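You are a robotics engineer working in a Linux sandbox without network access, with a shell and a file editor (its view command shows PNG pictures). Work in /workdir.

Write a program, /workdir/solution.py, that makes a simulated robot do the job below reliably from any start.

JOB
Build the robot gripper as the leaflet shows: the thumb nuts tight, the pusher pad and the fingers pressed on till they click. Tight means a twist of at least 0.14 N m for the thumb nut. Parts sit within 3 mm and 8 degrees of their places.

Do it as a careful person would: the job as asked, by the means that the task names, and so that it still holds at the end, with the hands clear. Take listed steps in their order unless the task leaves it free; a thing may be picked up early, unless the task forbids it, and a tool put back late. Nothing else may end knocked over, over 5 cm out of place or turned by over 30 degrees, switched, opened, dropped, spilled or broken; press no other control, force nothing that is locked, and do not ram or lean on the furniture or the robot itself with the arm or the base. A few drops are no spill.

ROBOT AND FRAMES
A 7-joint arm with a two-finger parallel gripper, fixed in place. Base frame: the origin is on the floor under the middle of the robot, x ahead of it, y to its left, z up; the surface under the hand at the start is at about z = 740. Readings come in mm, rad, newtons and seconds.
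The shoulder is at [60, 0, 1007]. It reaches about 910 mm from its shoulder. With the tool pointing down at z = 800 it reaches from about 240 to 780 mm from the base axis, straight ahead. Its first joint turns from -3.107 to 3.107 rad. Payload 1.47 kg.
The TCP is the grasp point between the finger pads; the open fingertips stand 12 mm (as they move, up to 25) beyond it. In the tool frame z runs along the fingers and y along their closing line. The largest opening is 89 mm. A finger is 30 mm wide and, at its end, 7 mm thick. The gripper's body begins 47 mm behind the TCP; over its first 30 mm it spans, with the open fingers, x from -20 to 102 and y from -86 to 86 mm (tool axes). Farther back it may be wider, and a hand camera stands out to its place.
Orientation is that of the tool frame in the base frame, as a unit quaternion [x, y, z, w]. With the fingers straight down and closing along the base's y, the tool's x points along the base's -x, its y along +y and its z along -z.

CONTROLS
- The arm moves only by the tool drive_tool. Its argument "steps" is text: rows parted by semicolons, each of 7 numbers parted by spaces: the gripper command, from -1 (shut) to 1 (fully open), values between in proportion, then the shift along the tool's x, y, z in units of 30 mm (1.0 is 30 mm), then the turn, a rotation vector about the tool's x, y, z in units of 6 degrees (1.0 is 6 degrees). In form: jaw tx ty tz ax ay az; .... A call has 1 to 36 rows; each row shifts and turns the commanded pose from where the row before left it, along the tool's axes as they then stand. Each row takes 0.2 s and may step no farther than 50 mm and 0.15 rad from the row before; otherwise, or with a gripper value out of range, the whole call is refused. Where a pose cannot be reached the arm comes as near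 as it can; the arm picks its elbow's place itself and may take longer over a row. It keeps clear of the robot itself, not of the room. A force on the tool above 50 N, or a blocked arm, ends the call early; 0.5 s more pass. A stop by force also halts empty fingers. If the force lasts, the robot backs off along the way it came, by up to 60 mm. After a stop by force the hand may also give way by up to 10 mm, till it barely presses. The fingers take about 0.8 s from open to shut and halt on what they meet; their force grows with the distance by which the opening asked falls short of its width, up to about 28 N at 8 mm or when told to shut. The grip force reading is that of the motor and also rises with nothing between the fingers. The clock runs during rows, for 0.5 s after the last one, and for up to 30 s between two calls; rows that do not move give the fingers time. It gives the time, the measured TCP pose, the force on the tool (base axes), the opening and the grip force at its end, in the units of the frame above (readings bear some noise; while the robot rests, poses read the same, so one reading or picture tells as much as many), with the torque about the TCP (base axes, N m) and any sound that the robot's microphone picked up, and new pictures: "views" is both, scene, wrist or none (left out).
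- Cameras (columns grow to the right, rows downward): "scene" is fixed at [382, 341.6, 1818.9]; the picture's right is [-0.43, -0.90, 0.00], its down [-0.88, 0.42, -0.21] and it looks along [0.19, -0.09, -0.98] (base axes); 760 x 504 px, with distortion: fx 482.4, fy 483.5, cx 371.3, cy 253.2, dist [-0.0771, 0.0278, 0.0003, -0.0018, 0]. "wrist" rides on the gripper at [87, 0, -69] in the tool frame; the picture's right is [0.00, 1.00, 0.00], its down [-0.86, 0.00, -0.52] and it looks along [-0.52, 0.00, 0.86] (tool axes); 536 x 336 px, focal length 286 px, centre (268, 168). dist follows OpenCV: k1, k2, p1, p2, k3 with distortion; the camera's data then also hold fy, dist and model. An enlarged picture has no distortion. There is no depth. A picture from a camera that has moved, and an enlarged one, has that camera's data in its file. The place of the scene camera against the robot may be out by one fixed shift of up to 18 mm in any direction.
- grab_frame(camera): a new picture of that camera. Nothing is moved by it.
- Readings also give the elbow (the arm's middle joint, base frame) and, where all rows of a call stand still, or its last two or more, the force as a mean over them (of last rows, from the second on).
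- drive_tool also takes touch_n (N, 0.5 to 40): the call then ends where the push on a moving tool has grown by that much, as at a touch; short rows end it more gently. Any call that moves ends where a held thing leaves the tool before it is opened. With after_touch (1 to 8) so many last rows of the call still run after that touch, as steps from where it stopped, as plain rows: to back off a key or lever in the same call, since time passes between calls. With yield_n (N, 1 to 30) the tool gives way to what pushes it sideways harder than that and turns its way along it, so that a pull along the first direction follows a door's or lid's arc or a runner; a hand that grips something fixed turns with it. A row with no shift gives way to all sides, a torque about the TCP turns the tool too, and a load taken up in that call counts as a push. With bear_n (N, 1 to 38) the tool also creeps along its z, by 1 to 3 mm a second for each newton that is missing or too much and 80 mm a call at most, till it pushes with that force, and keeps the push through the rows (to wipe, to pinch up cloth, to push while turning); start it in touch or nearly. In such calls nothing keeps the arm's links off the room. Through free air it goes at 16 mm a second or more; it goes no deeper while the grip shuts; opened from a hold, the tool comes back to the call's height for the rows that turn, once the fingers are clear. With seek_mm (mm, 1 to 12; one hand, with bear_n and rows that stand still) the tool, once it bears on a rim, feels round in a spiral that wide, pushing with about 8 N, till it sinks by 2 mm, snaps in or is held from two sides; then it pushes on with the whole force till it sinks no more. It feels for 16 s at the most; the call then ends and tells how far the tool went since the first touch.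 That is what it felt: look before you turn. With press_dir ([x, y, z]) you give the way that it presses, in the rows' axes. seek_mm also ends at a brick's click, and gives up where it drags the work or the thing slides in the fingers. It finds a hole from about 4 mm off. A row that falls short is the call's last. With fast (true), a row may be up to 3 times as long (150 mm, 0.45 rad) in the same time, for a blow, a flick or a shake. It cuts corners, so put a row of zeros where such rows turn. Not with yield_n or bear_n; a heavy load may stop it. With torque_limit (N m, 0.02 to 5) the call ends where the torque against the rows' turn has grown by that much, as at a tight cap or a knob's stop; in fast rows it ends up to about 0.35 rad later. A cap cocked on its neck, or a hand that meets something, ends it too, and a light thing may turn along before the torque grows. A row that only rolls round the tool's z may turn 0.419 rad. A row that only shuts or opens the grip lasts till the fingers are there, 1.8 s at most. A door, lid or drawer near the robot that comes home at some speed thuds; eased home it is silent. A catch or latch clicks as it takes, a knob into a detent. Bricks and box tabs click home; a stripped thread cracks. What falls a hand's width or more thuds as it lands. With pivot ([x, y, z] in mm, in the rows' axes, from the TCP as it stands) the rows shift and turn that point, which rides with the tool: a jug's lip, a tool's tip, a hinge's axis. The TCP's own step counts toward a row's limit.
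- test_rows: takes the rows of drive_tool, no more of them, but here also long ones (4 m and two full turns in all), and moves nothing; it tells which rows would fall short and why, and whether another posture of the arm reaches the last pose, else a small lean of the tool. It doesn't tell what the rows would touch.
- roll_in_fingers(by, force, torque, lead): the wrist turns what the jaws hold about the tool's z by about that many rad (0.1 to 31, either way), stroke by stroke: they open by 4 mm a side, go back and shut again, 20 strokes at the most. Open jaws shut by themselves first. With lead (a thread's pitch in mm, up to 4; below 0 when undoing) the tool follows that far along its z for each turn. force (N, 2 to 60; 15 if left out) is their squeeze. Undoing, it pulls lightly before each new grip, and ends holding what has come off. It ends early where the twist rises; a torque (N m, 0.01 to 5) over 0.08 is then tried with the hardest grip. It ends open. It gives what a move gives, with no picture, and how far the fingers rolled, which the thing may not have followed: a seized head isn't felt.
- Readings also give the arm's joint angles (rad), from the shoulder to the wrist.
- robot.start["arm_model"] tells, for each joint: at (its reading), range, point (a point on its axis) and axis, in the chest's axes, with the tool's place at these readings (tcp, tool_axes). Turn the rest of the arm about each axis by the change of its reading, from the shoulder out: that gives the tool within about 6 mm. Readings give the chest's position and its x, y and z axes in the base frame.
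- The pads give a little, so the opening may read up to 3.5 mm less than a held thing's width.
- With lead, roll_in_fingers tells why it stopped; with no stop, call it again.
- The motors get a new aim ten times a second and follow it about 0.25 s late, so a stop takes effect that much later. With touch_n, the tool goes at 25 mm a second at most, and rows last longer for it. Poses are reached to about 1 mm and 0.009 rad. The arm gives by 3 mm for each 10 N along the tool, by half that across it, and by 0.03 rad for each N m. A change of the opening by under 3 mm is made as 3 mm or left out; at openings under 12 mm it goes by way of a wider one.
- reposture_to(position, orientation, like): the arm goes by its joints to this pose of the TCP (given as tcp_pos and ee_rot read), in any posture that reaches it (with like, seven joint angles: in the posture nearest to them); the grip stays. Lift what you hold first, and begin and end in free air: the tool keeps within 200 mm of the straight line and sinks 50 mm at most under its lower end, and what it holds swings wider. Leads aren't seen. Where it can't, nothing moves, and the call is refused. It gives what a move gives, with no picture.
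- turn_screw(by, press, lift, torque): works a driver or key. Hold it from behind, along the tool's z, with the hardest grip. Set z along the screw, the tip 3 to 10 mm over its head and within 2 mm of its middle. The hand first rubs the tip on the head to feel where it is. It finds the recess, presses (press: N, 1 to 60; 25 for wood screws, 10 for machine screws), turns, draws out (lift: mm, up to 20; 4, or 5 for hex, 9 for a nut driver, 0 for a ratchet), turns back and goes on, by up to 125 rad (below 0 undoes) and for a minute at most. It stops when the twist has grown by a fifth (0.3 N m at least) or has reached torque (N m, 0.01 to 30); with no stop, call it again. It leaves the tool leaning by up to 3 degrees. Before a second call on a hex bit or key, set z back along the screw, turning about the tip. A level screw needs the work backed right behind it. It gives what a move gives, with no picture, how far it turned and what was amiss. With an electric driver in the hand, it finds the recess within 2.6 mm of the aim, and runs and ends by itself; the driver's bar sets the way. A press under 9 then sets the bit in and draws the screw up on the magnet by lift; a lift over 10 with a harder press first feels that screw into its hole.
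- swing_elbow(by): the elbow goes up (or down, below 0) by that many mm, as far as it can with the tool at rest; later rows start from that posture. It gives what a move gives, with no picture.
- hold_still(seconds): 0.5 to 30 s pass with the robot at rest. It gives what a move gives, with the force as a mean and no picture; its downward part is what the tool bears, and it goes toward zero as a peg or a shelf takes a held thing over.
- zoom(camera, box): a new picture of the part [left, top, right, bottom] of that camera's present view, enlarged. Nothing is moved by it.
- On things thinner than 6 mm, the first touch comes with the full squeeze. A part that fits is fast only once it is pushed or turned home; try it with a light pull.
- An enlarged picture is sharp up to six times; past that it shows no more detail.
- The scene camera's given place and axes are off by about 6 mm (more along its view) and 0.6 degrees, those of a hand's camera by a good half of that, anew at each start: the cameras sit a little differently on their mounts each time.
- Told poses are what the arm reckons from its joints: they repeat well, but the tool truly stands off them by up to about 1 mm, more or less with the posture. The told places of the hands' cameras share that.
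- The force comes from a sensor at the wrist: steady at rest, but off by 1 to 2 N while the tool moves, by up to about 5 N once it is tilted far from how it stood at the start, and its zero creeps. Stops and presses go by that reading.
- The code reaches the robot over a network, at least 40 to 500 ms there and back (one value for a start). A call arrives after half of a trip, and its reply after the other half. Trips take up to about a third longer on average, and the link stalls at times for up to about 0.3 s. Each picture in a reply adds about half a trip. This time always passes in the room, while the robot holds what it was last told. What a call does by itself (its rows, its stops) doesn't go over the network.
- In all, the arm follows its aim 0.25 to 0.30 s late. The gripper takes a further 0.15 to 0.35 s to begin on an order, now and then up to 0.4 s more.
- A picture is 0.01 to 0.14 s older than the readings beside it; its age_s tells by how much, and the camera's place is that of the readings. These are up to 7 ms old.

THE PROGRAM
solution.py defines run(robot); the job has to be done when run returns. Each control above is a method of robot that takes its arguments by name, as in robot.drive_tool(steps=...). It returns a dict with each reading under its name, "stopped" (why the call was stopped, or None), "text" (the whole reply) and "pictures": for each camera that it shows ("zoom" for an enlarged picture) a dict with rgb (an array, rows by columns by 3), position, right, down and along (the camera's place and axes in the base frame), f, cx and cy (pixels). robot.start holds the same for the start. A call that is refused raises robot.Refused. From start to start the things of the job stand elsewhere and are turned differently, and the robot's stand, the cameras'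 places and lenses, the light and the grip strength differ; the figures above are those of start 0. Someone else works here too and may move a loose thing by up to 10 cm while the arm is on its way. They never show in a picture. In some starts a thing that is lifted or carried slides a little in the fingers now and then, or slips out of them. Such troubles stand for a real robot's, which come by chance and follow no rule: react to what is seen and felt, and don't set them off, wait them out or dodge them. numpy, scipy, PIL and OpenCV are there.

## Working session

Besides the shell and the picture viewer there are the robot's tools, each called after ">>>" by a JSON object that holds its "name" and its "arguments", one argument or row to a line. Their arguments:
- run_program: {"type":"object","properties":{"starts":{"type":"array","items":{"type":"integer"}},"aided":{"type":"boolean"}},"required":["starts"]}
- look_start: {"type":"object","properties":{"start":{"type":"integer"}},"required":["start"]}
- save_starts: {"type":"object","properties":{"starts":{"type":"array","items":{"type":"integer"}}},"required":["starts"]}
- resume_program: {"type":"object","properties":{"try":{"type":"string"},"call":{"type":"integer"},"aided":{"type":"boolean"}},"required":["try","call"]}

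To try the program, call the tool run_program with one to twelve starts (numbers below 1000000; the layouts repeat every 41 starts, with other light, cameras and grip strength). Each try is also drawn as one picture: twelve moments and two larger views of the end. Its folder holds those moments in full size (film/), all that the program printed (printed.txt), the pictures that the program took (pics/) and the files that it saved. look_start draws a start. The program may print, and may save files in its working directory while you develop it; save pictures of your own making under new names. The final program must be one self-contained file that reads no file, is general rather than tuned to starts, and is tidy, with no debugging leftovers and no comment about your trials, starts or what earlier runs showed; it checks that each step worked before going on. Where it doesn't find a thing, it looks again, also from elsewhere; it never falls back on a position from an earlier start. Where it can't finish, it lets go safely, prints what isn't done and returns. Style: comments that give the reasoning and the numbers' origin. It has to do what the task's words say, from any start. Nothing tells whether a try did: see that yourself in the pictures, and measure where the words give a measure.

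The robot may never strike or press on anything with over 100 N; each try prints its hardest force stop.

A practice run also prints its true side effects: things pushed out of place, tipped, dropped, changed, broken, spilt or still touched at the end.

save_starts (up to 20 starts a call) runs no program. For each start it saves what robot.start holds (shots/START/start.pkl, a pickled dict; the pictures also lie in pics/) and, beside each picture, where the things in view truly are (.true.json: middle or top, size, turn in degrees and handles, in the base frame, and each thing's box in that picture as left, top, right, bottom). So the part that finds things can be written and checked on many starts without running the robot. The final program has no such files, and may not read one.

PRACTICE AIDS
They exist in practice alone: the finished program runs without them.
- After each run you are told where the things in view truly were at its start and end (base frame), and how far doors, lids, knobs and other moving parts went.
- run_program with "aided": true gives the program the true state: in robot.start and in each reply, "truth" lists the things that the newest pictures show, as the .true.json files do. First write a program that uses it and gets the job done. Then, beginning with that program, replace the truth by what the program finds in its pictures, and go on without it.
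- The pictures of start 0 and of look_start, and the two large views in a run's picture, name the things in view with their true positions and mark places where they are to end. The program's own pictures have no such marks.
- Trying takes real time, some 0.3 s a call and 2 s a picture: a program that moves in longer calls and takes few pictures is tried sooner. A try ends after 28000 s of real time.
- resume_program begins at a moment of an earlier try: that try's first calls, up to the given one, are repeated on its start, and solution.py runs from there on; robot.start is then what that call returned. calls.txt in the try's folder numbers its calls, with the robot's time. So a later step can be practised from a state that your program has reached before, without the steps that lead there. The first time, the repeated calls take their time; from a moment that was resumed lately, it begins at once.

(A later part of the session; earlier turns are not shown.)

```bash
cd /workdir && ls src && wc -l src/* && cat solution.py | sed -n 1,420p
```

```text
a_geometry.py
b_vision.py
c_arm.py
d_job.py
  374 src/a_geometry.py
  256 src/b_vision.py
  169 src/c_arm.py
  591 src/d_job.py
 1390 total
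"""Builds the robot gripper in the leaflet's order: spring, piston, three jaws, cover, three thumb nuts,
pusher pad, three fingers, three sleeves.

Everything is found with the hand camera, by laying edge models of the parts on its pictures. The camera is
first calibrated on the gripper's body. Each part is then taken, measured in the fingers, lowered on to its
seat by touch, pressed or turned home, and looked at there. Whatever goes wrong raises a Setback, and the
step is begun again from new pictures.

Poses are 4 x 4 matrices; lengths are in mm, angles in degrees, forces in N.
"""

import itertools
import re
from collections import namedtuple
from contextlib import suppress
from dataclasses import dataclass
from functools import cached_property

import cv2
import numpy as np
from numpy.linalg import inv, norm
from scipy.spatial.transform import Rotation


class Setback(Exception):
    """Something didn't work out; the step can be begun again."""


class DeadEnd(Exception):
    """The job can't go on."""


# ------------------------------------------------------------------ geometry

def pose(p=(0, 0, 0), yaw=0.0, pitch=0.0, roll=0.0):
    T = np.eye(4)
    T[:3, :3] = Rotation.from_euler("ZYX", [yaw, pitch, roll], degrees=True).as_matrix()
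    T[:3, 3] = p
    return T


def nudge(v):
    """Pose from a shift v[:3] and a rotation vector v[3:]."""
    T = np.eye(4)
    T[:3, :3] = Rotation.from_rotvec(np.array(v[3:6], float), degrees=True).as_matrix()
    T[:3, 3] = v[:3]
    return T


def twist(T):
    """The inverse of nudge."""
    return np.r_[T[:3, 3], Rotation.from_matrix(T[:3, :3]).as_rotvec(degrees=True)]


def apply(T, points):
    return np.asarray(points, float) @ T[:3, :3].T + T[:3, 3]


def raised(T, height):
    return pose((0, 0, height)) @ T


def wrap(angle):
    return (angle + 180) % 360 - 180


def yaw_of(T):
    return np.degrees(np.arctan2(-T[0, 1], T[1, 1]))


def apart(A, B):
    """Level distance between two poses."""
    return norm(A[:2, 3] - B[:2, 3])


def grid(*axes):
    """All combinations of the values given for each axis, one to a row."""
    return np.array(list(itertools.product(*map(np.atleast_1d, axes))), float)


def span(reach, step):
    """Values from -reach to reach."""
    return np.arange(-round(reach / step), round(reach / step) + 1) * step


def around(r, z):
    """Twelve points on a level circle."""
    return tuple((r * np.cos(a), r * np.sin(a), z) for a in np.arange(12) * np.pi / 6)


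# -------------------------------------------------------------------- shapes

# A box from low to high, or with a bore (0 too) the cylinder within it; into leads to its frame.
Solid = namedtuple("Solid", "into low high bore outlined")


class Shape:
    """A thing as the camera sees it: points 2 to 3 mm apart along its edges, and solids that can hide them."""

    def __init__(self):
        self.points, self.tangents, self.solids = np.zeros((0, 3)), np.zeros((0, 3)), []

    def edge(self, points, tangents):
        self.points = np.vstack([self.points, points])
        self.tangents = np.vstack([self.tangents, tangents])

    def ring(self, r, z, x=0.0, arc=(0, 360)):
        n = int((16 + 2 * r) * (arc[1] - arc[0]) / 360)
        a = np.radians(arc[0] + (np.arange(n) + 0.5) / n * (arc[1] - arc[0]))
        self.edge(np.c_[x + r * np.cos(a), r * np.sin(a), np.full(n, z)], np.c_[-np.sin(a), np.cos(a), 0 * a])

    def line(self, a, b):
        a, d = np.array(a, float), np.subtract(b, a)
        n = max(3, int(norm(d) / 2))
        self.edge(a + np.outer(np.arange(1, n + 1) / (n + 1), d), np.tile(d / norm(d), (n, 1)))

    def oblong(self, x0, x1, half, z):
        corners = [(x0, -half, z), (x1, -half, z), (x1, half, z), (x0, half, z)]
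        for i in range(4):
            self.line(corners[i - 1], corners[i])

    def cylinder(self, r, z0, z1, x=0.0, bore=0.0, outline=True):
        self.solids.append(Solid(pose((-x, 0, 0)), np.array([-r, -r, z0]), np.array([r, r, z1]), bore, outline))

    def block(self, x0, x1, y0, y1, z0, z1):
        self.solids.append(Solid(pose(), np.array([x0, y0, z0]), np.array([x1, y1, z1]), None, False))

    def include(self, other, T):
        """Adds another shape that lies at T."""
        self.edge(apply(T, other.points), other.tangents @ T[:3, :3].T)
        self.solids += [solid._replace(into=solid.into @ inv(T)) for solid in other.solids]
        return self

    def outline(self, eye):
        """The edge points that eye can see and their tangents, with the cylinders' flanks as seen from there."""
        points, tangents = [self.points], [self.tangents]
        for into, low, high, *_ in (solid for solid in self.solids if solid.outlined):
            r, (x, y, _) = high[0], apply(into, eye)
            zs = np.linspace(low[2], high[2], int(np.clip((high[2] - low[2]) / 2, 3, 12)) + 2)[1:-1]
            for a in np.arctan2(y, x) + np.array([-1, 1]) * np.arccos(r / max(r, np.hypot(x, y))):
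                points.append(apply(inv(into), grid(r * np.cos(a), r * np.sin(a), zs)))
                tangents.append(np.tile(into[2, :3], (len(zs), 1)))
        points, tangents = np.vstack(points), np.vstack(tangents)
        visible = ~self.hides(points, eye, -0.25)       # shrunk, so that a solid doesn't hide its own edges
        return points[visible], tangents[visible]

    def hides(self, points, eye, grow):
        """Which points have one of the solids, grown by that much, between them and the eye."""
        hidden = np.zeros(len(points), bool)
        for into, low, high, bore, _ in self.solids:
            start = apply(into, points)
            ray = apply(into, eye) - start
            ray[np.abs(ray) < 1e-9] = 1e-9
            t0, t1 = (low - grow - start) / ray, (high + grow - start) / ray
            enter, leave = np.minimum(t0, t1).max(1), np.maximum(t0, t1).min(1)
            if bore is not None:
                a, b = (ray[:, :2] ** 2).sum(1), (start[:, :2] * ray[:, :2]).sum(1)
                root = np.sqrt(np.maximum(b * b - a * ((start[:, :2] ** 2).sum(1) - (high[0] + grow) ** 2), 0))
                enter, leave = np.maximum(enter, (-b - root) / a), np.minimum(leave, (-b + root) / a)
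                widest = np.maximum(*(norm(start[:, :2] + t[:, None] * ray[:, :2], axis=1)
                                      for t in (np.maximum(enter, 0), leave)))
                leave[widest < bore - grow] = -1        # the ray stays within the bore
            hidden |= (leave > enter) & (leave > 0) & (enter < 1)
        return hidden


# The sizes below are the kit's, measured in enlarged pictures from several sides to about 0.2 mm.
# Each part's origin is the middle of its underside; its x points away from the gripper's axis.

def stud_shape():
    s = Shape()
    s.ring(2, 17)
    s.cylinder(2.95, 1, 16)
    return s


def body_shape():
    s, third = Shape(), Shape()
    s.ring(62, 64)
    s.cylinder(62, 0, 64, bore=23.2, outline=False)
    for y in (-12.3, 12.3):                          # a jaw's slot
        third.line((21, y, 64), (56.3, y, 64))
    third.line((56.3, -12.3, 64), (56.3, 12.3, 64))
    third.ring(23.2, 64, arc=(36, 84))               # the bore's rim between two slots
    third.include(stud_shape(), pose((-45, 0, 64)))
    for yaw in (0, 120, 240):
        s.include(third, pose(yaw=yaw))
    return s


def spring_shape():
    s = Shape()
    s.ring(10.3, 32.3)
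    s.ring(7.85, 32.3)
    s.ring(10.3, 1.5)
    s.cylinder(10.3, 1.5, 32.3)
    return s


def piston_shape():
    s = Shape()
    for r, z0, z1 in ((21.75, 1, 21.3), (15, 21.3, 37.6), (8, 37.6, 70.5)):
        s.ring(r, z0)
        s.ring(r, z1)
        s.cylinder(r, z0, z1)
    s.ring(6.5, 72)
    return s


def jaw_shape():
    s = Shape()
    s.oblong(-20, 19.7, 11.9, 0)
    s.oblong(-14, 19.7, 11.9, 15.6)
    s.line((-20, -11.9, 6), (-20, 11.9, 6))
    s.oblong(-9.8, 19.7, 6.95, 15.6)                 # the rib, by which it is held
    s.oblong(-9.8, 19.7, 6.95, 30)
    for side in (-1, 1):
        s.line((-20, side * 11.9, 6), (-14, side * 11.9, 15.6))      # the wedge, which faces the piston
        s.line((19.7, side * 11.9, 0), (19.7, side * 11.9, 15.6))
        for x in (-9.8, 19.7):
            s.line((x, side * 6.95, 15.6), (x, side * 6.95, 30))
    s.block(-20, 19.7, -11.9, 11.9, 0, 6)
    s.block(-14, 19.7, -11.9, 11.9, 0, 15.6)
    s.block(-9.8, 19.7, -6.95, 6.95, 15, 30)
    for x in (-3, 13):                               # the pins that take a finger
        s.ring(1.5, 38, x)
        s.cylinder(2.5, 30, 37, x)
    return s


def cover_shape():
    s, third = Shape(), Shape()
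    for r, z0, z1 in ((62, 0, 8), (17.85, 8, 20)):   # the plate, and the boss by which it is held
        s.ring(r, z0)
        s.ring(r, z1)
        s.cylinder(r, z0, z1, bore=8.6)
    s.ring(8.6, 20)
    third.oblong(25, 57, 7.7, 8)                     # for a jaw's rib
    third.ring(3.45, 8, x=-45)                       # for a stud
    for yaw in (0, 120, 240):
        s.include(third, pose(yaw=yaw))
    return s


def fitted_cover_shape():
    """The cover on the body. It is black on black there, but for its outer rim."""
    s = Shape()
    s.ring(62, 8)
    s.cylinder(62, 0, 8, outline=False)
    s.cylinder(17.85, 8, 20, outline=False)
    return s


def nut_shape():
    s = Shape()
    s.ring(9.7, 14)
    s.ring(3.5, 14)
    s.ring(9.7, 4)
    s.cylinder(9.7, 4, 14)
    s.ring(6.5, 0)
    s.ring(3.5, 0)
    s.cylinder(6.5, 0, 4.5)
    return s


def pad_shape():
    s = Shape()
    s.ring(13, 0)
    s.ring(8.4, 0)
    s.ring(13, 14.5)
    s.ring(11.5, 16)
    s.cylinder(13, 0, 14.5)
    s.cylinder(11.5, 14, 16, outline=False)
    return s


def finger_shape():
    s = Shape()
    s.oblong(-14.9, 14.9, 7.9, 0)
    s.oblong(-14.9, 14.9, 7.9, 16.1)
    for x, y in grid((-14.9, 14.9), (-7.9, 7.9)):
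        s.line((x, y, 0), (x, y, 16.1))
    s.block(-14.9, 14.9, -7.9, 7.9, 0, 16.1)
    s.cylinder(5, 16.1, 35.5, x=-7)                  # the post that takes a sleeve
    s.ring(5, 35.5, x=-7)
    s.ring(3.5, 37, x=-7)
    return s


def sleeve_shape():
    s = Shape()
    s.ring(9, 0.3)
    s.ring(9, 19.8)
    s.ring(5.25, 18.9)
    s.cylinder(9, 0.3, 19.8, bore=6.5)
    return s


def tip_reach(opening):
    """How far the robot's fingertips stand beyond the TCP. They swing on links, from the data sheet's 12 mm
    to its 25; the values between were measured by touching the bench."""
    return np.interp(opening, (20, 30, 40, 50, 70, 89), (24.9, 24.6, 23.8, 22.4, 18.5, 12.0))


def hand_shape(opening):
    """The robot's own fingers (30 mm wide, 7 mm thick at the end) as far as they get in the camera's way."""
    s, tip, y = Shape(), tip_reach(opening), opening / 2
    for y0, y1, z in ((y, y + 7, tip), (y, y + 13, tip - 18), (y, y + 30, tip - 32)):
        s.block(-15, 15, y0, y1, -47, z)
        s.block(-15, 15, -y1, -y0, -47, z)
    return s


@dataclass(eq=False)
class Kind:
    name: str
    shape: Shape
    period: float       # the turn after which it looks the same; 0 for a round thing
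    radius: float
    height: float
    spots: tuple        # points on its top at which its colour is read
    hue: tuple          # range of hue there, wide enough for a colour cast; None for grey, white and black
    width: float = 0    # between the pads
    tips: float = 0     # height on the part of the fingertips that hold it ...
    floor: float = 0    # ... and what no corner of them may go below: a shoulder of the part, or its host
    middle: float = 0   # x of the grip
    rests: tuple = ()   # how it can lie when it has fallen over: (tilt, turn about its own z, period)

    def box(self, T):
        """Points that enclose it at T."""
        return apply(T, [*around(self.radius, 0), *around(self.radius, self.height)])

    def look_alikes(self, T):
        """A jaw's or finger's top is nearly alike both ways round, and the body's three ways round
        differ only by what is fitted: only the whole shape tells which."""
        if self is BODY:
            return [T @ pose(yaw=yaw) for yaw in (0, 120, 240)]
        return [T, T @ pose((2 * self.middle, 0, 0), 180)] if self in (JAW, FINGER) else [T]

    @cached_property
    def fallen(self):
        """The ways in which it can lie, each as a kind of its own whose x points to the part's top."""
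        kinds = []
        for tilt, spin, period in self.rests:
            rest = pose(pitch=tilt) @ pose((0, 0, -self.height / 2), spin)
            low, high = (bound(apply(rest, self.shape.points), 0) for bound in (np.min, np.max))
            rest, (length, width, top) = raised(rest, -low[2]), high - low
            if tilt < 180:      # its underside comes 3 mm inside the fingers' rear edge: both reach the ground together
                spots, middle = apply(rest, grid((-2, 2), (-2, 2), (6, 9, 12))), low[0] + 12
            else:               # upside down it is so low that only the leaning fingers' front corners get round it
                spots, middle = self.spots, -8
            kinds.append(Kind(f"fallen {self.name}", Shape().include(self.shape, rest), period,
                              np.hypot(length, width) / 2, top, spots, self.hue, width, middle=middle))
        return kinds


BODY = Kind("body", body_shape(), 120, 62, 81, around(59, 64), None)
STUD = Kind("stud", stud_shape(), 0, 3, 17, (), None)
SPRING = Kind("spring", spring_shape(), 0, 10.5, 34, around(9.1, 33), (-25, 12),
              width=20.6, tips=24, floor=20, rests=[(90, 0, 180)])
PISTON = Kind("piston", piston_shape(), 0, 22, 72, around(18.5, 21.3), (28, 70),
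              width=16, tips=47, floor=42, rests=grid((90, 106), 0, 360))
JAW = Kind("jaw", jaw_shape(), 360, 23, 38, grid((-7, 5, 17), (-4.5, 4.5), 30), None,
           width=14, tips=18, floor=17.5, middle=5,
           rests=[*grid(90, (0, 90, 180, 270), 360), *grid(109, (90, 270), 360)])
COVER = Kind("cover", cover_shape(), 120, 62, 20, around(21, 8), None, width=35.7, tips=9.5, floor=9.2)
NUT = Kind("thumb nut", nut_shape(), 0, 10, 14, around(6.5, 14), (30, 70),
           width=19.8, tips=4, floor=2, rests=[(90, 0, 360), (180, 0, 0)])
PAD = Kind("pusher pad", pad_shape(), 0, 13, 16, around(7, 16), None,
           width=26, tips=4, floor=2, rests=[(90, 0, 360), (180, 0, 0)])
FINGER = Kind("finger", finger_shape(), 360, 17, 37, grid((3, 7, 11), (-4, 4), 16), (190, 250),
              width=15.8, tips=3.5, floor=2, rests=grid(90, (0, 90, 180, 270), 360))
SLEEVE = Kind("sleeve", sleeve_shape(), 0, 9, 20, around(7.7, 20), (8, 32),
              width=18, tips=11, floor=9, rests=[(90, 0, 180)])


# -------------------------------------------------------------------- vision

Match = namedtuple("Match", "points normals pixels weights")
Sighting = namedtuple("Sighting", "pose support")

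# Support is the share of a shape's edges that a picture shows. Other things' edges and the wood's grain lend
# a wrong shape up to CHANCE. A right one is CLEAR even in shade or glare, and SURE in fair light.
CHANCE, LIKELY, CLEAR, SURE = 0.28, 0.4, 0.5, 0.65
QUARTER_TURN = np.array([[0.0, 1.0], [-1.0, 0.0]])


def best_of(sightings):
    return max(sightings, key=lambda s: s.support)


def lies(way, support, rivals):
    """Whether a fallen part's support beats that of upright ones in its place. Upside down (and so round),
    a part shows nearly all the edges of an upright one as well, so there a tie within 0.15 counts."""
    return support + 0.15 * (not way.period) > max([CLEAR, *rivals])


def doubled(directions):
    """Unit vectors at twice the angle: equal for an edge from dark to light and from light to dark."""
    x, y = directions[..., 0], directions[..., 1]
    return np.stack([x * x - y * y, 2 * x * y], -1) / np.maximum(x * x + y * y, 1e-12)[..., None]


def edge_field(image, blur):
    """For each pixel the doubled direction of the colour gradient. Its length nears 1 on any edge that is
    steeper than 6 levels a pixel, well above the cameras' grain of 1 to 2."""
    gx, gy = (cv2.Sobel(image, cv2.CV_32F, *d, scale=1 / 8) for d in ((1, 0), (0, 1)))
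    xx, yy, xy = (gx * gx).sum(2), (gy * gy).sum(2), (gx * gy).sum(2)
    field = np.dstack([xx - yy, 2 * xy]) / (xx + yy + 6.0 ** 2)[..., None]
    return cv2.GaussianBlur(field, (0, 0), blur)


def sample(image, pixels):
    pixels = pixels.astype(np.float32)
    return cv2.remap(image, pixels[..., 0], pixels[..., 1], cv2.INTER_LINEAR, borderMode=cv2.BORDER_REPLICATE)


def solve(matches, cameras, sigma, x, scale):
    """Robust least squares: the x for which cameras(x), a list of (view, camera <- thing), lay the matched
    points on their edges. sigma is the spread expected of x, where 0 holds a value fixed; points that stay
```

```bash
cd /workdir && sed -n 420,800p solution.py
```

```text
    points on their edges. sigma is the spread expected of x, where 0 holds a value fixed; points that stay
    more than about scale pixels off count for little."""
    def residuals(x):
        return np.concatenate([((view.project(apply(T, m.points)) - m.pixels) * m.normals).sum(1)
                               for m, (view, T) in zip(matches, cameras(x))])

    x, sigma = np.array(x, float), np.array(sigma, float)
    free = np.flatnonzero(sigma)
    r = residuals(x)
    J = np.array([(residuals(x + 1e-3 * np.eye(len(x))[i]) - r) / 1e-3 for i in free]).T
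    strength, step = np.concatenate([m.weights for m in matches]), np.zeros(len(free))
    for _ in range(6):
        w = strength / (1 + ((r + J @ step) / scale) ** 2) ** 2
        step = -np.linalg.solve(J.T @ (J * w[:, None]) + np.diag(sigma[free] ** -2),
                                J.T @ (w * r) + x[free] / sigma[free] ** 2)
    x[free] += step
    return x


class View:
    """One picture of the hand camera. Screens are (shape, pose) of what may stand in front of the thing sought."""

    def __init__(self, picture, correction):
        self.rgb, self.f = picture["rgb"], picture["f"]
        self.centre = np.array([picture["cx"], picture["cy"]]) - 0.5    # OpenCV counts from a pixel's middle
        self.size = np.array(self.rgb.shape[1::-1])
        self.told = np.eye(4)
        self.told[:3, :3] = Rotation.from_matrix(
            np.column_stack([picture["right"], picture["down"], picture["along"]])).as_matrix()
        self.told[:3, 3] = picture["position"]
        self.camera = self.told @ correction
        self.tool, self.screens = None, []
        # The square root makes edges in the shade count like those in the light; 16 keeps the range at 256.
        self.image = cv2.GaussianBlur(16 * np.sqrt(self.rgb.astype(np.float32) + 8), (0, 0), 0.8)

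    @cached_property
    def roughness(self):
        """Under 0.25 on a bare board or bench, near 1 on a thing's edge."""
        return norm(edge_field(self.image, 1.5), axis=2)

    def project(self, in_camera):
        return self.centre + self.f * in_camera[..., :2] / np.maximum(in_camera[..., 2:], 1.0)

    def pixels(self, points):
        return self.project(apply(inv(self.camera), points))

    def ground(self, pixels, z):
        """Where the pixels' rays meet the level z; flat rays are cut short."""
        rays = np.c_[(pixels - self.centre) / self.f, np.ones(len(pixels))] @ self.camera[:3, :3].T
        return self.camera[:3, 3] + rays * ((self.camera[2, 3] - z) / np.maximum(-rays[:, 2:], 0.55))

    def scale(self, T):
        """Pixels per mm at T."""
        return self.f / max((inv(self.camera) @ T)[2, 3], 1.0)

    def sees(self, points, screens=()):
        uv = self.pixels(points)
        ok = (uv > 3).all(1) & (uv < self.size - 4).all(1)
        for shape, T in [*self.screens, *screens]:
            ok &= ~shape.hides(apply(inv(T), points), (inv(T) @ self.camera)[:3, 3], 0.5)
        return ok

    def edges(self, shape, T, screens=()):
        """The shape's visible edge points, their pixels and the edges' normals in the picture."""
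        points, tangents = shape.outline((inv(T) @ self.camera)[:3, 3])
        ok = self.sees(apply(T, points), screens)
        points, tangents = points[ok], tangents[ok]
        uv = self.pixels(apply(T, points))
        normals = (self.pixels(apply(T, points + 0.01 * tangents)) - uv) @ QUARTER_TURN
        return points, uv, normals / np.maximum(norm(normals, axis=1), 1e-9)[:, None]

    def match(self, shape, T, reach, screens=()):
        """Looks across each edge of the shape, up to reach pixels, for a steep and near edge in the picture.
        A slope of 2 levels a pixel is grain and has no weight; one of 10 has the full weight."""
        points, uv, normals = self.edges(shape, T, screens)
        if len(points) < 12:        # too little to tell six unknowns
            return None
        t = span(reach + 1.5, 0.5)
        across = uv[:, None] + t[:, None] * normals[:, None]
        profile = sum(sample(self.image, across + k * (normals @ QUARTER_TURN)[:, None]) for k in (-1.5, 0, 1.5)) / 3
        slope, t = norm(profile[:, 2:] - profile[:, :-2], axis=2), t[2:-2]
        before, here, after = slope[:, :-2], slope[:, 1:-1], slope[:, 2:]
        merit = ((here >= before) & (here > after)) * np.minimum(here, 25) * np.exp(-0.5 * (t / (0.6 * reach)) ** 2)
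        best = np.arange(len(points)), merit.argmax(1)
        found = merit[best] > 0
        bend = np.minimum(before[best] - 2 * here[best] + after[best], -1e-6)
        offset = t[best[1]] + found * 0.25 * (before[best] - after[best]) / bend     # the top of a parabola
        return Match(points, normals, uv + offset[:, None] * normals, found * np.clip((here[best] - 2) / 8, 0, 1))

    def support(self, shape, T, screens=()):
        """The share of the shape's visible edges that the picture shows within 0.3 mm, the shapes' own error."""
        slack = max(0.8, 0.3 * self.scale(T))
        m = self.match(shape, T, 2 * slack, screens)
        if m is None:
            return 0.0
        return float(np.mean(m.weights * (norm(self.pixels(apply(T, m.points)) - m.pixels, axis=1) < slack)))

    def fit(self, shape, T, sigma, reach=1.5, screens=(), axes=None):
        """Refines a pose that is right to about reach mm. sigma: see solve; in those axes, or the thing's own."""
        axes = T if axes is None else axes
        x, into, rest = np.zeros(6), inv(self.camera) @ axes, inv(axes) @ T
        for share in (1, 0.7, 0.5, 0.3, 0.2, 0.2):
            pixels = max(2.0, share * reach * self.scale(T))
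            m = self.match(shape, axes @ nudge(x) @ rest, pixels, screens)
            if m is None:
                return Sighting(T, 0.0)
            x = solve([m], lambda x: [(self, into @ nudge(x) @ rest)], sigma, x, max(0.6, pixels / 3))
        T = axes @ nudge(x) @ rest
        return Sighting(T, self.support(shape, T, screens))

    def scan(self, shape, T, trials, step, screens=(), axes=None):
        """Of the trial nudges of T (step mm apart), the one that lays most of the shape on edges."""
        axes = T if axes is None else axes
        points, _, normals = self.edges(shape, T, screens)
        if len(points) < 12:
            return T
        some = slice(None, None, 1 + len(points) // 200)
        points, normals = apply(inv(axes) @ T, points[some]), normals[some]
        field = edge_field(self.image, max(0.7, 0.5 * step * self.scale(T)))
        turned = Rotation.from_rotvec(trials[:, 3:], degrees=True).as_matrix() @ points.T
        uv = self.project(apply(inv(self.camera) @ axes, turned.transpose(0, 2, 1) + trials[:, None, :3]))
        return axes @ nudge(trials[(sample(field, uv) * doubled(normals)).sum((1, 2)).argmax()]) @ inv(axes) @ T

    def locate(self, kind, shape, T, reach, sigma, screens=()):
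        """Finds a thing that is within reach mm of T and turned so far that its rim moves half as much."""
        step = max(0.5, reach / 8)
        turns = np.degrees(span(reach, 1.5 * step) / kind.radius) / 2 if kind.period else 0
        T = self.scan(shape, T, grid(span(reach, step), span(reach, step), 0, 0, 0, turns), step, screens)
        sigma = np.multiply(sigma, (1, 1, 1, 1, 1, bool(kind.period)))
        return self.fit(shape, T, sigma, 1.5 * step + sigma[2], screens)

    def colour_fits(self, kind, T):
        """Tells apart the round things of like size. The bounds on saturation leave room for a colour cast."""
        spots = apply(T, kind.spots)
        spots = spots[self.sees(spots)]
        if len(spots) < 3:
            return False
        rgb = np.median(sample(self.rgb, self.pixels(spots)[None])[0], 0).astype(np.float32)
        hue, saturation, value = cv2.cvtColor(rgb[None, None] / 255, cv2.COLOR_RGB2HSV)[0, 0]
        if kind.hue is None:
            return saturation < 0.33
        glare = value > 0.9 and saturation < 0.3     # a top that mirrors the lamp loses its colour
        return glare or saturation > 0.12 and (hue - kind.hue[0]) % 360 < kind.hue[1] - kind.hue[0]

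    def clutter(self, kind, T, tool):
        """The share of the ground under the open fingers at tool that shows edges: a neighbour may stand there."""
        side = kind.width / 2 + np.arange(3, 18)
        spots = apply(tool, grid(span(17, 1), np.r_[-side, side], 24))
        spots[:, 2] = T[2, 3] + 5
        spots = spots[self.sees(spots, [(kind.shape, T)]) & (norm(spots[:, :2] - T[:2, 3], axis=1) > kind.radius + 3)]
        if not len(spots):
            return 0.0
        return np.mean(sample(self.roughness, self.pixels(spots)[None]) > 0.25)

    def changes(self, before, z):
        """Points on the level z where there are edges that an earlier picture from the same place lacks.
        In a survey's picture a part is 20 to 50 pixels across, and the view repeats to 3."""
        fresh = (self.roughness > 0.3) & (cv2.dilate(before.roughness, np.ones((7, 7), np.uint8)) < 0.25)
        density = cv2.GaussianBlur(fresh.astype(np.float32), (0, 0), 12)
        peaks = (density == cv2.dilate(density, np.ones((41, 41), np.uint8))) & (density > 0.03)
        return self.ground(np.argwhere(peaks)[:, ::-1], z)

    def search(self, kind, shape, z, most=4):
        """Sightings of a thing that stands on the level z, anywhere in the picture.

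        The picture is redrawn as from straight above at the height of each of the shape's level rims;
        there the rims look the same wherever the thing stands, so they can be found by correlation.
        The best dozen places are then checked for their colour and fitted."""
        cell = 1.25 if kind.radius < 40 else 2.0        # mm; half of the finest detail that is told apart
        ground, drop = self.ground(grid((0, 1), (0, 1)) * self.size, z), self.camera[2, 3] - z
        xs, ys = (np.arange(ground[:, i].min(), ground[:, i].max(), cell) for i in (0, 1))
        plane = np.dstack(np.meshgrid(xs, ys))
        points, tangents = shape.outline((0, 0, 1e4))
        rims = (np.abs(tangents[:, 2]) < 0.7) & (points[:, 2] > 6.5)     # lower ones are half hidden at a slant
        heights = np.round(points[:, 2] / 3)
        yaws = np.arange(0, kind.period, np.degrees(2.4 * cell / kind.radius)) if kind.period else [0.0]
        half = int(norm(points[rims, :2], axis=1).max() / cell) + 2
        image = cv2.GaussianBlur(self.image, (0, 0), max(0.3, 0.35 * cell * self.f / drop))
        scores = np.zeros((len(yaws), *plane.shape[:2]), np.float32)
        for height in np.unique(heights[rims]):
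            layer = rims & (heights == height)
            uv = self.pixels(np.dstack([plane, np.full(plane.shape[:2], z + points[layer, 2].mean())]))
            field = edge_field(sample(image, uv), 0.6) * ((uv > 2) & (uv < self.size - 3)).all(2)[..., None]
            channels = cv2.split(field.astype(np.float32))
            for score, yaw in zip(scores, yaws):
                turn = pose(yaw=yaw)
                column, row = np.round(apply(turn, points[layer])[:, :2] / cell + half).astype(int).T
                kernel = np.zeros((2 * half + 1, 2 * half + 1, 2), np.float32)
                np.add.at(kernel, (row, column), -doubled(apply(turn, tangents[layer])))
                for channel, weights in zip(channels, cv2.split(kernel)):
                    score += cv2.filter2D(channel, -1, weights, borderType=cv2.BORDER_CONSTANT) / rims.sum()
        best = scores.max(0)
        peaks = np.argwhere((best == cv2.dilate(best, np.ones((half, half), np.uint8))) & (best > 0.15))
        found = []
        for row, column in sorted(peaks, key=lambda p: -best[tuple(p)])[:12]:
            T = pose((*plane[row, column], z), yaws[scores[:, row, column].argmax()])
            if len(found) < most and self.colour_fits(kind, T):
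                found.append(best_of(self.fit(shape, W, (2, 2, 0.5, 0, 0, 4 * bool(kind.period)), 2 * cell)
                                     for W in kind.look_alikes(T)))
        return found

    def readings(self, kind, near, levels):
        """(way, pose, support) for the ways in which a fallen part may lie about near. A small shape fits on
        any corner of a larger one, so they are ranked by the length of edge that they explain beyond chance."""
        found = []
        for way, z in itertools.product(kind.fallen, levels):
            for T, _ in self.search(way, way.shape, z, 2):
                if apart(T, near) < 35:     # half the longest part
                    found.append((way, *best_of(self.locate(way, way.shape, T @ pose(yaw=yaw), 6, (3, 3, 1, 2, 2, 5))
                                                for yaw in np.arange(0, way.period or 90, 90))))
        return sorted(found, key=lambda r: (CHANCE - r[2]) * len(self.edges(r[0].shape, r[1])[0]))


# ----------------------------------------------------------------------- arm

# From the robot's data sheet and its arm model: the wrist lies 247 mm behind the TCP, 76 mm off the tool's axis.
SHOULDER = np.array([60.0, 0.0, 1007.0])
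WRIST_BACK, WRIST_ASIDE = 247.0, 76.0
FULLY_OPEN = 89.0


def hand(p, heading, lean=0.0):
    """Tool pose with the fingers down and the camera on the side of heading; lean swings the tips that way."""
    return pose(p, heading, -lean, 180)


def lifted(T, z):
    """The tool pose T drawn back along its fingers, or straight up if it leans far, till it is at least at z."""
    way = T[:3, 2] if T[2, 2] < -0.75 else np.array([0, 0, 1])
    return pose(way * max(z - T[2, 3], 0) / way[2]) @ T


def heading_of(T):
    return np.degrees(np.arctan2(T[0, 1], -T[1, 1]))


def bearing(T):
    """Direction of a pose from the shoulder. With this as its heading the last joint is in mid-range."""
    return np.degrees(np.arctan2(T[1, 3] - SHOULDER[1], T[0, 3] - SHOULDER[0]))


def wrist_turn(T):
    return wrap(heading_of(T) - bearing(T))


def stretch(T):
    """Distance from the shoulder to the wrist."""
    d = T[:3, 3] - WRIST_BACK * T[:3, 2] - SHOULDER
    along = d @ T[:3, 2]
    return np.hypot(along, norm(d - along * T[:3, 2]) - WRIST_ASIDE)


def in_reach(T):
    """By its model the arm stretches to 649 mm and its last joint turns 175 degrees each way; both get a margin."""
    return stretch(T) < 634 and abs(wrist_turn(T)) < 166


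class Arm:
    """Motion by absolute poses, and the camera that rides on the hand."""

    def __init__(self, robot):
        self.robot, self.reading = robot, robot.start
        self.jaw = 1.0
        self.aim = self.at              # the commanded pose, which isn't told and so has to be tracked
        self.load = None                # the kind of part in the fingers
        self.clicked = False
        self.correction = np.eye(4)     # from the camera's told pose to its true one
        self.picture = robot.start["pictures"]["wrist"]
        self.mounts = [inv(self.at) @ View(self.picture, self.correction).told]

    @property
    def at(self):
        T = np.eye(4)
        T[:3, :3] = Rotation.from_quat(self.reading["ee_rot"]).as_matrix()
        T[:3, 3] = self.reading["tcp_pos"]
        return T

    @property
    def opening(self):
        return self.reading["gripper_width"]

    @property
    def mount(self):
        """Tool <- camera as told; the median over all pictures, as each reading is rounded."""
        first = self.mounts[0]
        return first @ nudge(np.median([twist(inv(first) @ M) for M in self.mounts], 0))

    def call(self, control, aim=None, **arguments):
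        """Any control that moves, to aim if that is known. Listens for a click, notices when a held part is gone,
        and returns why the call stopped, if it did."""
        try:
            self.reading = control(**arguments)
        except self.robot.Refused as refusal:
            raise Setback(f"the robot refused a move ({refusal})") from refusal
        self.aim = self.at if aim is None or self.reading["stopped"] else aim
        self.clicked |= bool(re.search(r"heard:.*(snap|click)", self.reading["text"]))
        if self.load and not self.grips(self.load):
            kind, self.load = self.load, None
            raise Setback(f"the {kind.name} slipped out of the fingers")
        return self.reading["stopped"]

    def grips(self, kind):
        """The opening may read up to 3.5 mm less than the held width."""
        return abs(self.opening - kind.width + 1) < 3.5

    def drive(self, poses, **options):
        """One row for each pose, in drive_tool's units and 36 to a call. Returns whether all of them were run."""
        for i in range(0, len(poses), 36):
            chunk = poses[i:i + 36]
            rows = [[self.jaw, *(twist(inv(A) @ B) / (30, 30, 30, 6, 6, 6))] for A, B in zip([self.aim, *chunk], chunk)]
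            steps = "; ".join(" ".join(f"{v:.5f}" for v in row) for row in rows)
            if self.call(self.robot.drive_tool, chunk[-1], steps=steps, **options):
                return False
        if not options:
            # In free air the arm settles within 0.3 mm of its aim, so a lasting miss is an error of the tracking.
            # Only a large one is taken in full, lest the readings' noise come with it.
            miss = twist(inv(self.aim) @ self.at)
            self.aim = self.aim @ nudge(miss * (0.7 if norm(miss) < 3 else 1))
        return True

    def path(self, start, goal, step):
        """Poses along the straight line, at most step mm and 7.5 degrees apart (a row may turn by 8.6).
        The hand turns the way round that keeps the last joint in range."""
        h0, h1 = (bearing(T) + wrist_turn(T) for T in (start, goal))
        level = pose(yaw=-h0) @ start
        tilt = twist(inv(level) @ pose(yaw=-h1) @ goal)[3:]
        shift = goal[:3, 3] - start[:3, 3]
        n = int(max(norm(shift) / step, (abs(h1 - h0) + norm(tilt)) / 7.5)) + 1
        poses = []
        for t in np.arange(1, n + 1) / n:
            T = pose(yaw=h0 + t * (h1 - h0)) @ level @ nudge(np.r_[0, 0, 0, t * tilt])
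            T[:3, 3] = start[:3, 3] + t * shift
            poses.append(T)
        return poses

    def go(self, *goals, step=35.0, **options):
        """Through the goals. The arm follows 0.3 s late, so two still rows at the end let it settle."""
        poses = []
        for goal in goals:
            poses += self.path(poses[-1] if poses else self.aim, goal, step)
        return self.drive(poses + [poses[-1]] * 2, **options)

    def sink(self, goal, force, row):
        """Straight to the goal in rows of that length, or till the push has grown by force."""
        return self.drive(self.path(self.aim, goal, row) + [goal], touch_n=force)

    def rise(self, z):
        if self.aim[2, 3] < z - 1:
            self.go(lifted(self.aim, z))

    def set_opening(self, opening):
        """Takes effect with the next move."""
        self.jaw = float(np.clip(2 * opening / FULLY_OPEN - 1, -1, 1))

    def grip(self, opening):
        self.set_opening(opening)
        self.drive([self.aim])

    def unwind(self, T):
        """To T with the elbow up and the forearm unrolled, where the joints have most room."""
        like = [np.radians(bearing(T)), 0.0, 0.0, 1.8, 0.0, 1.2, -np.radians(wrist_turn(T))]
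        self.call(self.robot.reposture_to, position=T[:3, 3].tolist(), like=like,
                  orientation=Rotation.from_matrix(T[:3, :3]).as_quat().tolist())

    def photo(self, box):
        view = View(self.robot.zoom(camera="wrist", box=[float(v) for v in box])["pictures"]["zoom"], self.correction)
        self.mounts.append(inv(self.at) @ view.told)
        view.tool = view.told @ inv(self.mount)
        view.screens.append((hand_shape(self.load.width if self.load else self.opening), view.tool))
        return view

    def photo_of(self, points, margin):
        """A picture that the points fill with margin mm to spare; enlarged past six times it would be no sharper."""
        whole = View(self.picture, self.correction)
        seen = apply(inv(self.at @ self.mount @ self.correction), points)
        uv, spare = whole.project(seen), margin * whole.f / seen[:, 2].mean()
        low, high = uv.min(0) - spare, uv.max(0) + spare
        size = whole.size * np.clip(((high - low) / whole.size).max(), 1 / 6, 1)
        corner = np.clip((low + high - size) / 2, 0, whole.size - size)
        return self.photo([*corner, *(corner + size)])
```

```bash
cd /workdir && sed -n 800,1130p solution.py
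```

```text
# ----------------------------------------------------------------------- job

@dataclass(eq=False)
class Step:
    kind: Kind
    host: Kind              # what it goes on ...
    host_place: np.ndarray  # ... and where that is in the body's frame
    seat: np.ndarray        # the part's place in the host's frame
    lead_in: float          # height above the seat at which it can first touch something
    guided: float           # below this height it has found its way in, and may be pushed firmly
    rest: float             # height at which it is let go
    done: bool = False

    @property
    def place(self):
        return self.host_place @ self.seat


def leaflet():
    """The leaflet's steps in its order; the places and heights follow from the parts' sizes.

    The spring and the cover are let go early, inside their guides, and slide the rest of the way: the fingertips
    would meet the bore's rim and the jaws' ribs. A nut rests on its thread, the pad and a finger on their catches."""
    thirds = [pose(yaw=yaw) for yaw in (0, 120, 240)]
    piston = Step(PISTON, BODY, pose(), pose((0, 0, 26)), 38, 20, 0)
    jaws = [Step(JAW, BODY, pose(), third @ pose((35.9, 0, 48)), 16, 13, 0) for third in thirds]
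    fingers = [Step(FINGER, JAW, jaw.place, pose((5, 0, 30)), 8, 7, 1.5) for jaw in jaws]
    return [Step(SPRING, BODY, pose(), pose((0, 0, 24)), 40, 0, 17),
            piston,
            *jaws,
            Step(COVER, BODY, pose(), pose((0, 0, 64)), 34, 0, 4.5),
            *(Step(NUT, STUD, third @ pose((-45, 0, 64)), pose((0, 0, 8)), 9, 0, 6) for third in thirds),
            Step(PAD, PISTON, piston.place, pose((0, 0, 63)), 9, 7, 1.5),
            *fingers,
            *(Step(SLEEVE, FINGER, finger.place, pose((-7, 0, 16.1)), 21, 18, 0) for finger in fingers)]


# A survey covers the bench within the arm's reach with tiles of about 380 x 240 mm that overlap by a third.
TILES = ((430, (42, 6, -30)), (575, (-32, -7, 19, 45)), (715, (42, 19, -4, -27)))   # radius from the shoulder, bearings
TILE_BOX = (100, 0, 436, 210)       # the part of the picture above the open fingers
HIGH = 1000.0       # with the TCP here the hand may lean and turn freely above the finished gripper (z = 855)
BOARD = 20.0        # thickness of the boards on which the parts are laid out
PLAY = 9.0          # the fingers open this much wider than a part: clear of it, but not into its neighbours
AJAR = 60.0         # opened so far, the fingers hide nothing that is under the TCP
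# Where a part doesn't go in, it is tried this far aside (tool x, y). The fits leave 0.4 to 0.9 mm of play,
# and the pictures tell less along the tool's x, which the camera sees at a slant.
SIDE_STEPS = ((0, 0), (0.9, 0), (-0.9, 0), (0, 0.6), (0, -0.6), (0.9, 0.6), (-0.9, -0.6), (0.9, -0.6), (-0.9, 0.6))
# The job asks for a twist of 0.14 N m, and the reading is good to 0.015. A nut is turned till it reads SNUG;
# where the pads slide before that, TIGHT will do.
TIGHT, SNUG = 0.17, 0.21
TRIES = 8           # for each step: enough for a few slips and for standing a part up


class Job:
    def __init__(self, robot):
        self.robot, self.arm = robot, Arm(robot)
        self.steps = leaflet()
        self.table = 740.0          # as the task gives it, till it is measured
        self.body = None
        self.calibrated = False
        self.first, self.tiles = [], []     # the views of the first survey and of the last
        self.leads, self.emptied = {}, []   # what the last survey shows, and the places emptied since
        self.held = self.origin = None      # the held part in the tool's frame, and where it stood

    # ---- finding

    def overlook(self, radius, azimuth):
        """Leaning by 20 degrees, the hand has its camera look almost straight down, from 420 mm above the bench."""
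        self.arm.go(hand(SHOULDER + apply(pose(yaw=azimuth), (min(radius, 720) - 58, 0, 58)), azimuth, 20))

    def overlook_at(self, T):
        self.arm.rise(HIGH)
        self.arm.set_opening(FULLY_OPEN)
        self.overlook(apart(T, pose(SHOULDER)), bearing(T))

    def survey(self, shift=0):
        """Takes the tiles; shifted ones lie between the others, so that a thing is seen from elsewhere."""
        self.arm.rise(HIGH)
        self.arm.unwind(hand(SHOULDER + apply(pose(yaw=20), (380, 0, 58)), 20, 20))
        self.arm.set_opening(FULLY_OPEN)
        self.tiles, self.leads, self.emptied = [], {}, []
        for radius, azimuths in TILES:
            for azimuth in azimuths:
                self.overlook(radius - 6 * abs(shift), azimuth + shift)
                self.tiles.append(self.arm.photo(TILE_BOX))
        self.first = self.first or self.tiles

    def shape_of(self, kind):
        return self.assembly() if kind is BODY else kind.shape

    def sightings(self, kind, level):
        """Those of the last survey, one for each place (no two parts' middles are within 15 mm). The sure ones
        come first, and of them the nearest to the body, so that a part isn't carried over its fellows."""
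        if (kind, level) not in self.leads:
            found = [s for tile in self.tiles for s in tile.search(kind, self.shape_of(kind), self.table + level)]
            found = [s for s in found if s is best_of(o for o in found if apart(o.pose, s.pose) < 15)]
            self.leads[kind, level] = sorted((s for s in found if s.support > LIKELY), key=lambda s: (
                max(SURE - s.support, 0), -s.support if kind is BODY else apart(s.pose, self.body)))
        return self.leads[kind, level]

    def examine(self, kind, T, margin):
        """(view, sighting) of a thing that a survey has placed at T, which it does to about 5 mm."""
        view = self.arm.photo_of(kind.box(T), margin)
        sigma = (3, 3, 0 if self.calibrated else 0.7, 0, 0, 5)
        return view, best_of(view.locate(kind, self.shape_of(kind), W, 8, sigma) for W in kind.look_alikes(T))

    def loose_ones(self, kind):
        """Poses at which the last survey shows one on a board or on the bench; a doubtful one gets a closer look."""
        tried = []
        for level in (0,) if kind is BODY else (BOARD, 0):
            for T, support in self.sightings(kind, level):
                fitted = kind is not BODY and apart(T, self.body) < BODY.radius + 8
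                if fitted or any(apart(T, E) < 15 for E in tried + self.emptied):
                    continue
                T = raised(T, self.table + level - T[2, 3])
                if support < SURE:
                    self.overlook_at(T)
                    T, support = self.examine(kind, T, 12)[1]
                if support > LIKELY:
                    tried.append(T)
                    yield T

    def candidates(self, kind):
        """Goes through the survey at hand and then, for as long as the caller asks, three new ones."""
        yield from self.loose_ones(kind)
        for shift in (0, 10, -10):
            self.survey(shift)
            if kind.fallen and self.origin is not None and not shift:
                self.check_strays(kind)
            yield from self.loose_ones(kind)

    def calibrate(self, body):
        """Measures the body's pose, the bench's height and the camera's error together. Seen from one place
        they can't be told apart, but the camera's error turns and leans with the hand."""
        arm, views, matches = self.arm, [], []
        x = np.zeros(12)        # the nudges of the camera and of the body
        # The camera is told to about 3 mm and 0.4 degrees, worse along its view; the body stands level.
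        sigma = (3, 3, 6, 0.4, 0.4, 0.4, 10, 10, 1.5, 0.1, 0.1, 5)
        for turn, lean in ((0, 30), (0, 0), (110, 0), (-110, 0)):
            now = body @ nudge(x[6:])
            arm.go(hand(apply(now, (0, 0, 64)), bearing(body) + turn, lean) @ pose((5, 0, -105)))
            view = arm.photo_of(apply(now, around(BODY.radius, 64)), 12)
            seen = view.locate(BODY, BODY.shape, now, 12, (10, 10, 6, 0, 0, 5))
            seen = view.fit(BODY.shape, seen.pose, (3, 3, 3, 1, 1, 1))
            if seen.support < CLEAR:
                raise Setback("the body isn't where it was seen")
            views.append(view)
            matches.append(view.match(BODY.shape, seen.pose, 2.5))
            for scale in (50, 10, 2, 0.7, 0.5):
                x = solve(matches, lambda x: [(v, inv(v.told @ nudge(x[:6])) @ body @ nudge(x[6:])) for v in views],
                          sigma, x, scale)
            arm.correction = nudge(x[:6])
        body = body @ nudge(x[6:])
        for view in views:
            view.camera = view.told @ arm.correction
            if view.support(BODY.shape, body) < 0.2:       # one pose has to suit all four views, however loosely
                arm.correction = np.eye(4)
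                raise Setback("the body was moved between two views")
        self.body, self.table, self.calibrated = pose(body[:3, 3], yaw_of(body)), body[2, 3], True
        self.leads = {}
        for tile in self.tiles:
            tile.camera = tile.told @ arm.correction

    def find_body(self):
        for T in self.candidates(BODY):
            try:
                if self.calibrated:
                    self.body = T
                    self.stand_over(raised(T, 64))
                    self.see_assembly()
                else:
                    self.calibrate(T)
                return
            except Setback:
                self.body = None
        raise DeadEnd("the body wasn't found")

    # ---- the assembly so far

    def assembly(self):
        shape = Shape().include(BODY.shape, pose())
        for step in self.steps:
            if step.done and step.kind is not SPRING:
                shape.include(fitted_cover_shape() if step.kind is COVER else step.kind.shape, step.place)
        return shape

    def top(self):
        return self.table + max([BODY.height] + [s.place[2, 3] + s.kind.height for s in self.steps if s.done])

    def travel(self, goal, floor=None):
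        """To the goal; on the way the TCP stays above floor, or so high that the fingertips clear the assembly
        by 20 mm."""
        floor = floor or self.top() + 45
        self.arm.go(lifted(self.arm.aim, floor), lifted(goal, floor), goal)
        if norm(self.arm.at[:3, 3] - goal[:3, 3]) > 5:
            raise Setback("the arm fell short of its goal")

    def stand_over(self, T):
        """With empty fingers above a place on the assembly, so high that the camera has the whole top in view."""
        self.arm.set_opening(AJAR)
        self.travel(hand((*T[:2, 3], max(self.top() + 60, T[2, 3] + 90)), bearing(T)))

    def in_the_way(self):
        return [(self.arm.load.shape, self.arm.at @ self.held)] if self.arm.load else []

    def see_assembly(self):
        """Measures the body's pose anew: it stands loose, and slides under about 7 N."""
        view = self.arm.photo_of(apply(self.body, around(BODY.radius, 66)), 3)
        body = pose((*self.body[:2, 3], self.table), yaw_of(self.body))
        seen = view.locate(BODY, self.assembly(), body, 5, (2, 2, 0.3, 0, 0, 2), self.in_the_way())
        if seen.support < CHANCE:
            self.body = None
            raise Setback("the body isn't where it was")
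        self.body = seen.pose

    def see_on_assembly(self, kind, T, sigma):
        view = self.arm.photo_of(kind.box(T), 5)
        others = [(s.kind.shape, self.body @ s.place) for s in self.steps if s.done and s.kind not in (kind, SPRING)]
        if kind is not STUD:
            others.append((BODY.shape, self.body))
        return view.locate(kind, kind.shape, T, 3, sigma, self.in_the_way() + others)

    def seat_of(self, step):
        """The step's seat as the pictures show it now. The hosts have about 1 mm of play, so each is looked at."""
        self.see_assembly()
        host = self.body @ step.host_place
        if step.host is not BODY:
            seen = self.see_on_assembly(step.host, host, (1, 1, 0.3, 0, 0, 1))
            if seen.support > LIKELY:
                host = seen.pose
        return host @ step.seat

    def sits(self, kind, T, slack=3):
        """Whether the part is seen at T, within slack in height. The job allows 3 mm and 8 degrees. Sideways
        the fits hold a part closer than that, and the bound only has to take in the picture's own error."""
        seen = self.see_on_assembly(kind, T, (1 if kind is JAW else 0.5, 0.5, 2, 0, 0, 2))     # a jaw can slide
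        off = twist(inv(T) @ seen.pose)
        return seen.support > LIKELY and norm(off[:2]) < 3.5 and abs(off[2]) < slack and abs(off[5]) < 5

    def is_on(self, kind, seat):
        """Whether the part is on its seat, if not yet fast: a nut may stand anywhere on its 6 mm of thread,
        and the pad and a finger stand 1.5 mm proud till they click."""
        if kind is NUT:
            return self.sits(kind, raised(seat, 4), 6)
        return self.sits(kind, seat, 4.5 if kind in (PAD, FINGER) else 3)

    # ---- taking a part

    def plan(self, step, T, view=None):
        """(tool pose at the part, the part's pose in the tool, its turn on the seat), or None if out of reach.

        The hand leans no more than its reach needs. Of the grips that are left it takes the one with the least
        turn of the wrist, unless the view shows something where the fingers would come down."""
        kind, seat = step.kind, self.body @ step.place
        turns = [pose(yaw=yaw) for yaw in np.arange(0, 360, kind.period or 360)]
        for lean in np.arange(0, 41, 5):
            options = []
            for side, tilt in grid((0, 180), (lean, -lean) if kind.period == 360 else lean):
                # Leaning fingers (15 mm to each side) hold the part nearer their low corner, so that it dips less.
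                shift = -7 * np.clip(tilt / 10, -1, 1)
                height = max(kind.tips, kind.floor + (15 - abs(shift)) * np.sin(np.radians(lean)))
                grip = (hand((kind.middle, 0, height), side + 90 * (kind is COVER), tilt)
                        @ pose((-shift, 0, -tip_reach(kind.width))))
                turn = min(turns, key=lambda turn: abs(wrist_turn(seat @ turn @ grip)))
                place = seat @ turn @ grip
                if kind.period:
                    picks = [T @ other @ grip for other in turns]
                else:
                    picks = [pose(T[:3, 3], bearing(T) - side + yaw) @ grip for yaw in span(90, 30)]
                for pick in picks:
                    if all(map(in_reach, (pick, raised(pick, 30), place, raised(place, 80)))):
                        cost = max(abs(wrist_turn(pick)), abs(wrist_turn(place))) + 0.1 * abs(wrist_turn(pick))
                        if view and not kind.period and kind is not PISTON:     # the piston is held high up
                            # Shadows make up to 4 % of clutter; 10 % more outweighs any turn.
                            cost += 2000 * max(0.0, view.clutter(kind, T, pick) - 0.04)
                        options.append((cost, pick, inv(grip), turn))
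            if options:
                return min(options, key=lambda option: option[0])[1:]
        return None

    def approach(self, kind, T, pick):
        """Takes a close look at the part from 70 mm short of the grip, where the fingers clear the tallest part.
        For a round one, which can be gripped any way round, the view takes in the ground about it."""
        self.arm.set_opening(kind.width + PLAY)
        self.travel(pick @ pose((0, 0, -70)))
        return self.examine(kind, T, 12 if kind.period else 24)

    def take(self, kind, pick, held):
        """Comes down on a part, grips it and lifts it clear. 5 N is a touch: the force reads 2 N off in motion."""
        arm = self.arm
        if abs(wrist_turn(pick) - wrist_turn(arm.aim)) > 20:
            arm.go(pick @ pose((0, 0, -70)))
        if arm.go(pick @ pose((0, 0, -30)), pick, step=10, touch_n=5):
            arm.grip(0)
            if arm.grips(kind):
                arm.load = kind
                # The pads centre and square the part; the rest of the arm's miss stays in the grip.
                self.held = nudge(twist(inv(arm.at) @ pick) * (1, 0, 1, 0, 1, 0)) @ held
                arm.go(raised(pick, 30), step=15)       # straight up, as the spring stands over a dowel
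                return
            arm.grip(kind.width + PLAY)
        arm.go(pick @ pose((0, 0, -70)))
        raise Setback(f"the fingers didn't get the {kind.name}")

    def fetch(self, step):
        """Finds the step's part and lifts it. Returns how it is to be turned on its seat."""
        kind = step.kind
        for T in self.candidates(kind):
            if plan := self.plan(step, T):
                view, (T, support) = self.approach(kind, T, plan[0])
                if support > LIKELY and (plan := self.plan(step, T, view)):
                    pick, held, turn = plan
                    self.origin = pick @ held
                    self.take(kind, pick, held)
                    self.emptied.append(T)
                    return turn
        raise DeadEnd(f"no {kind.name} was found within reach")

    def let_go(self):
        arm, kind = self.arm, self.arm.load
        arm.go(arm.at)      # takes the load off, so that the hand doesn't spring forward
        arm.load = None
        arm.grip(kind.width + (3 if kind is COVER else PLAY))   # beside the cover's boss stand the jaws' pins
        arm.go(raised(arm.aim, 25), step=12)

    def put_back(self):
        """Stands the held part where it came from or, if the arm doesn't get there, on what is under it."""
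        arm, goal = self.arm, self.origin @ inv(self.held)
        with suppress(Setback):
```

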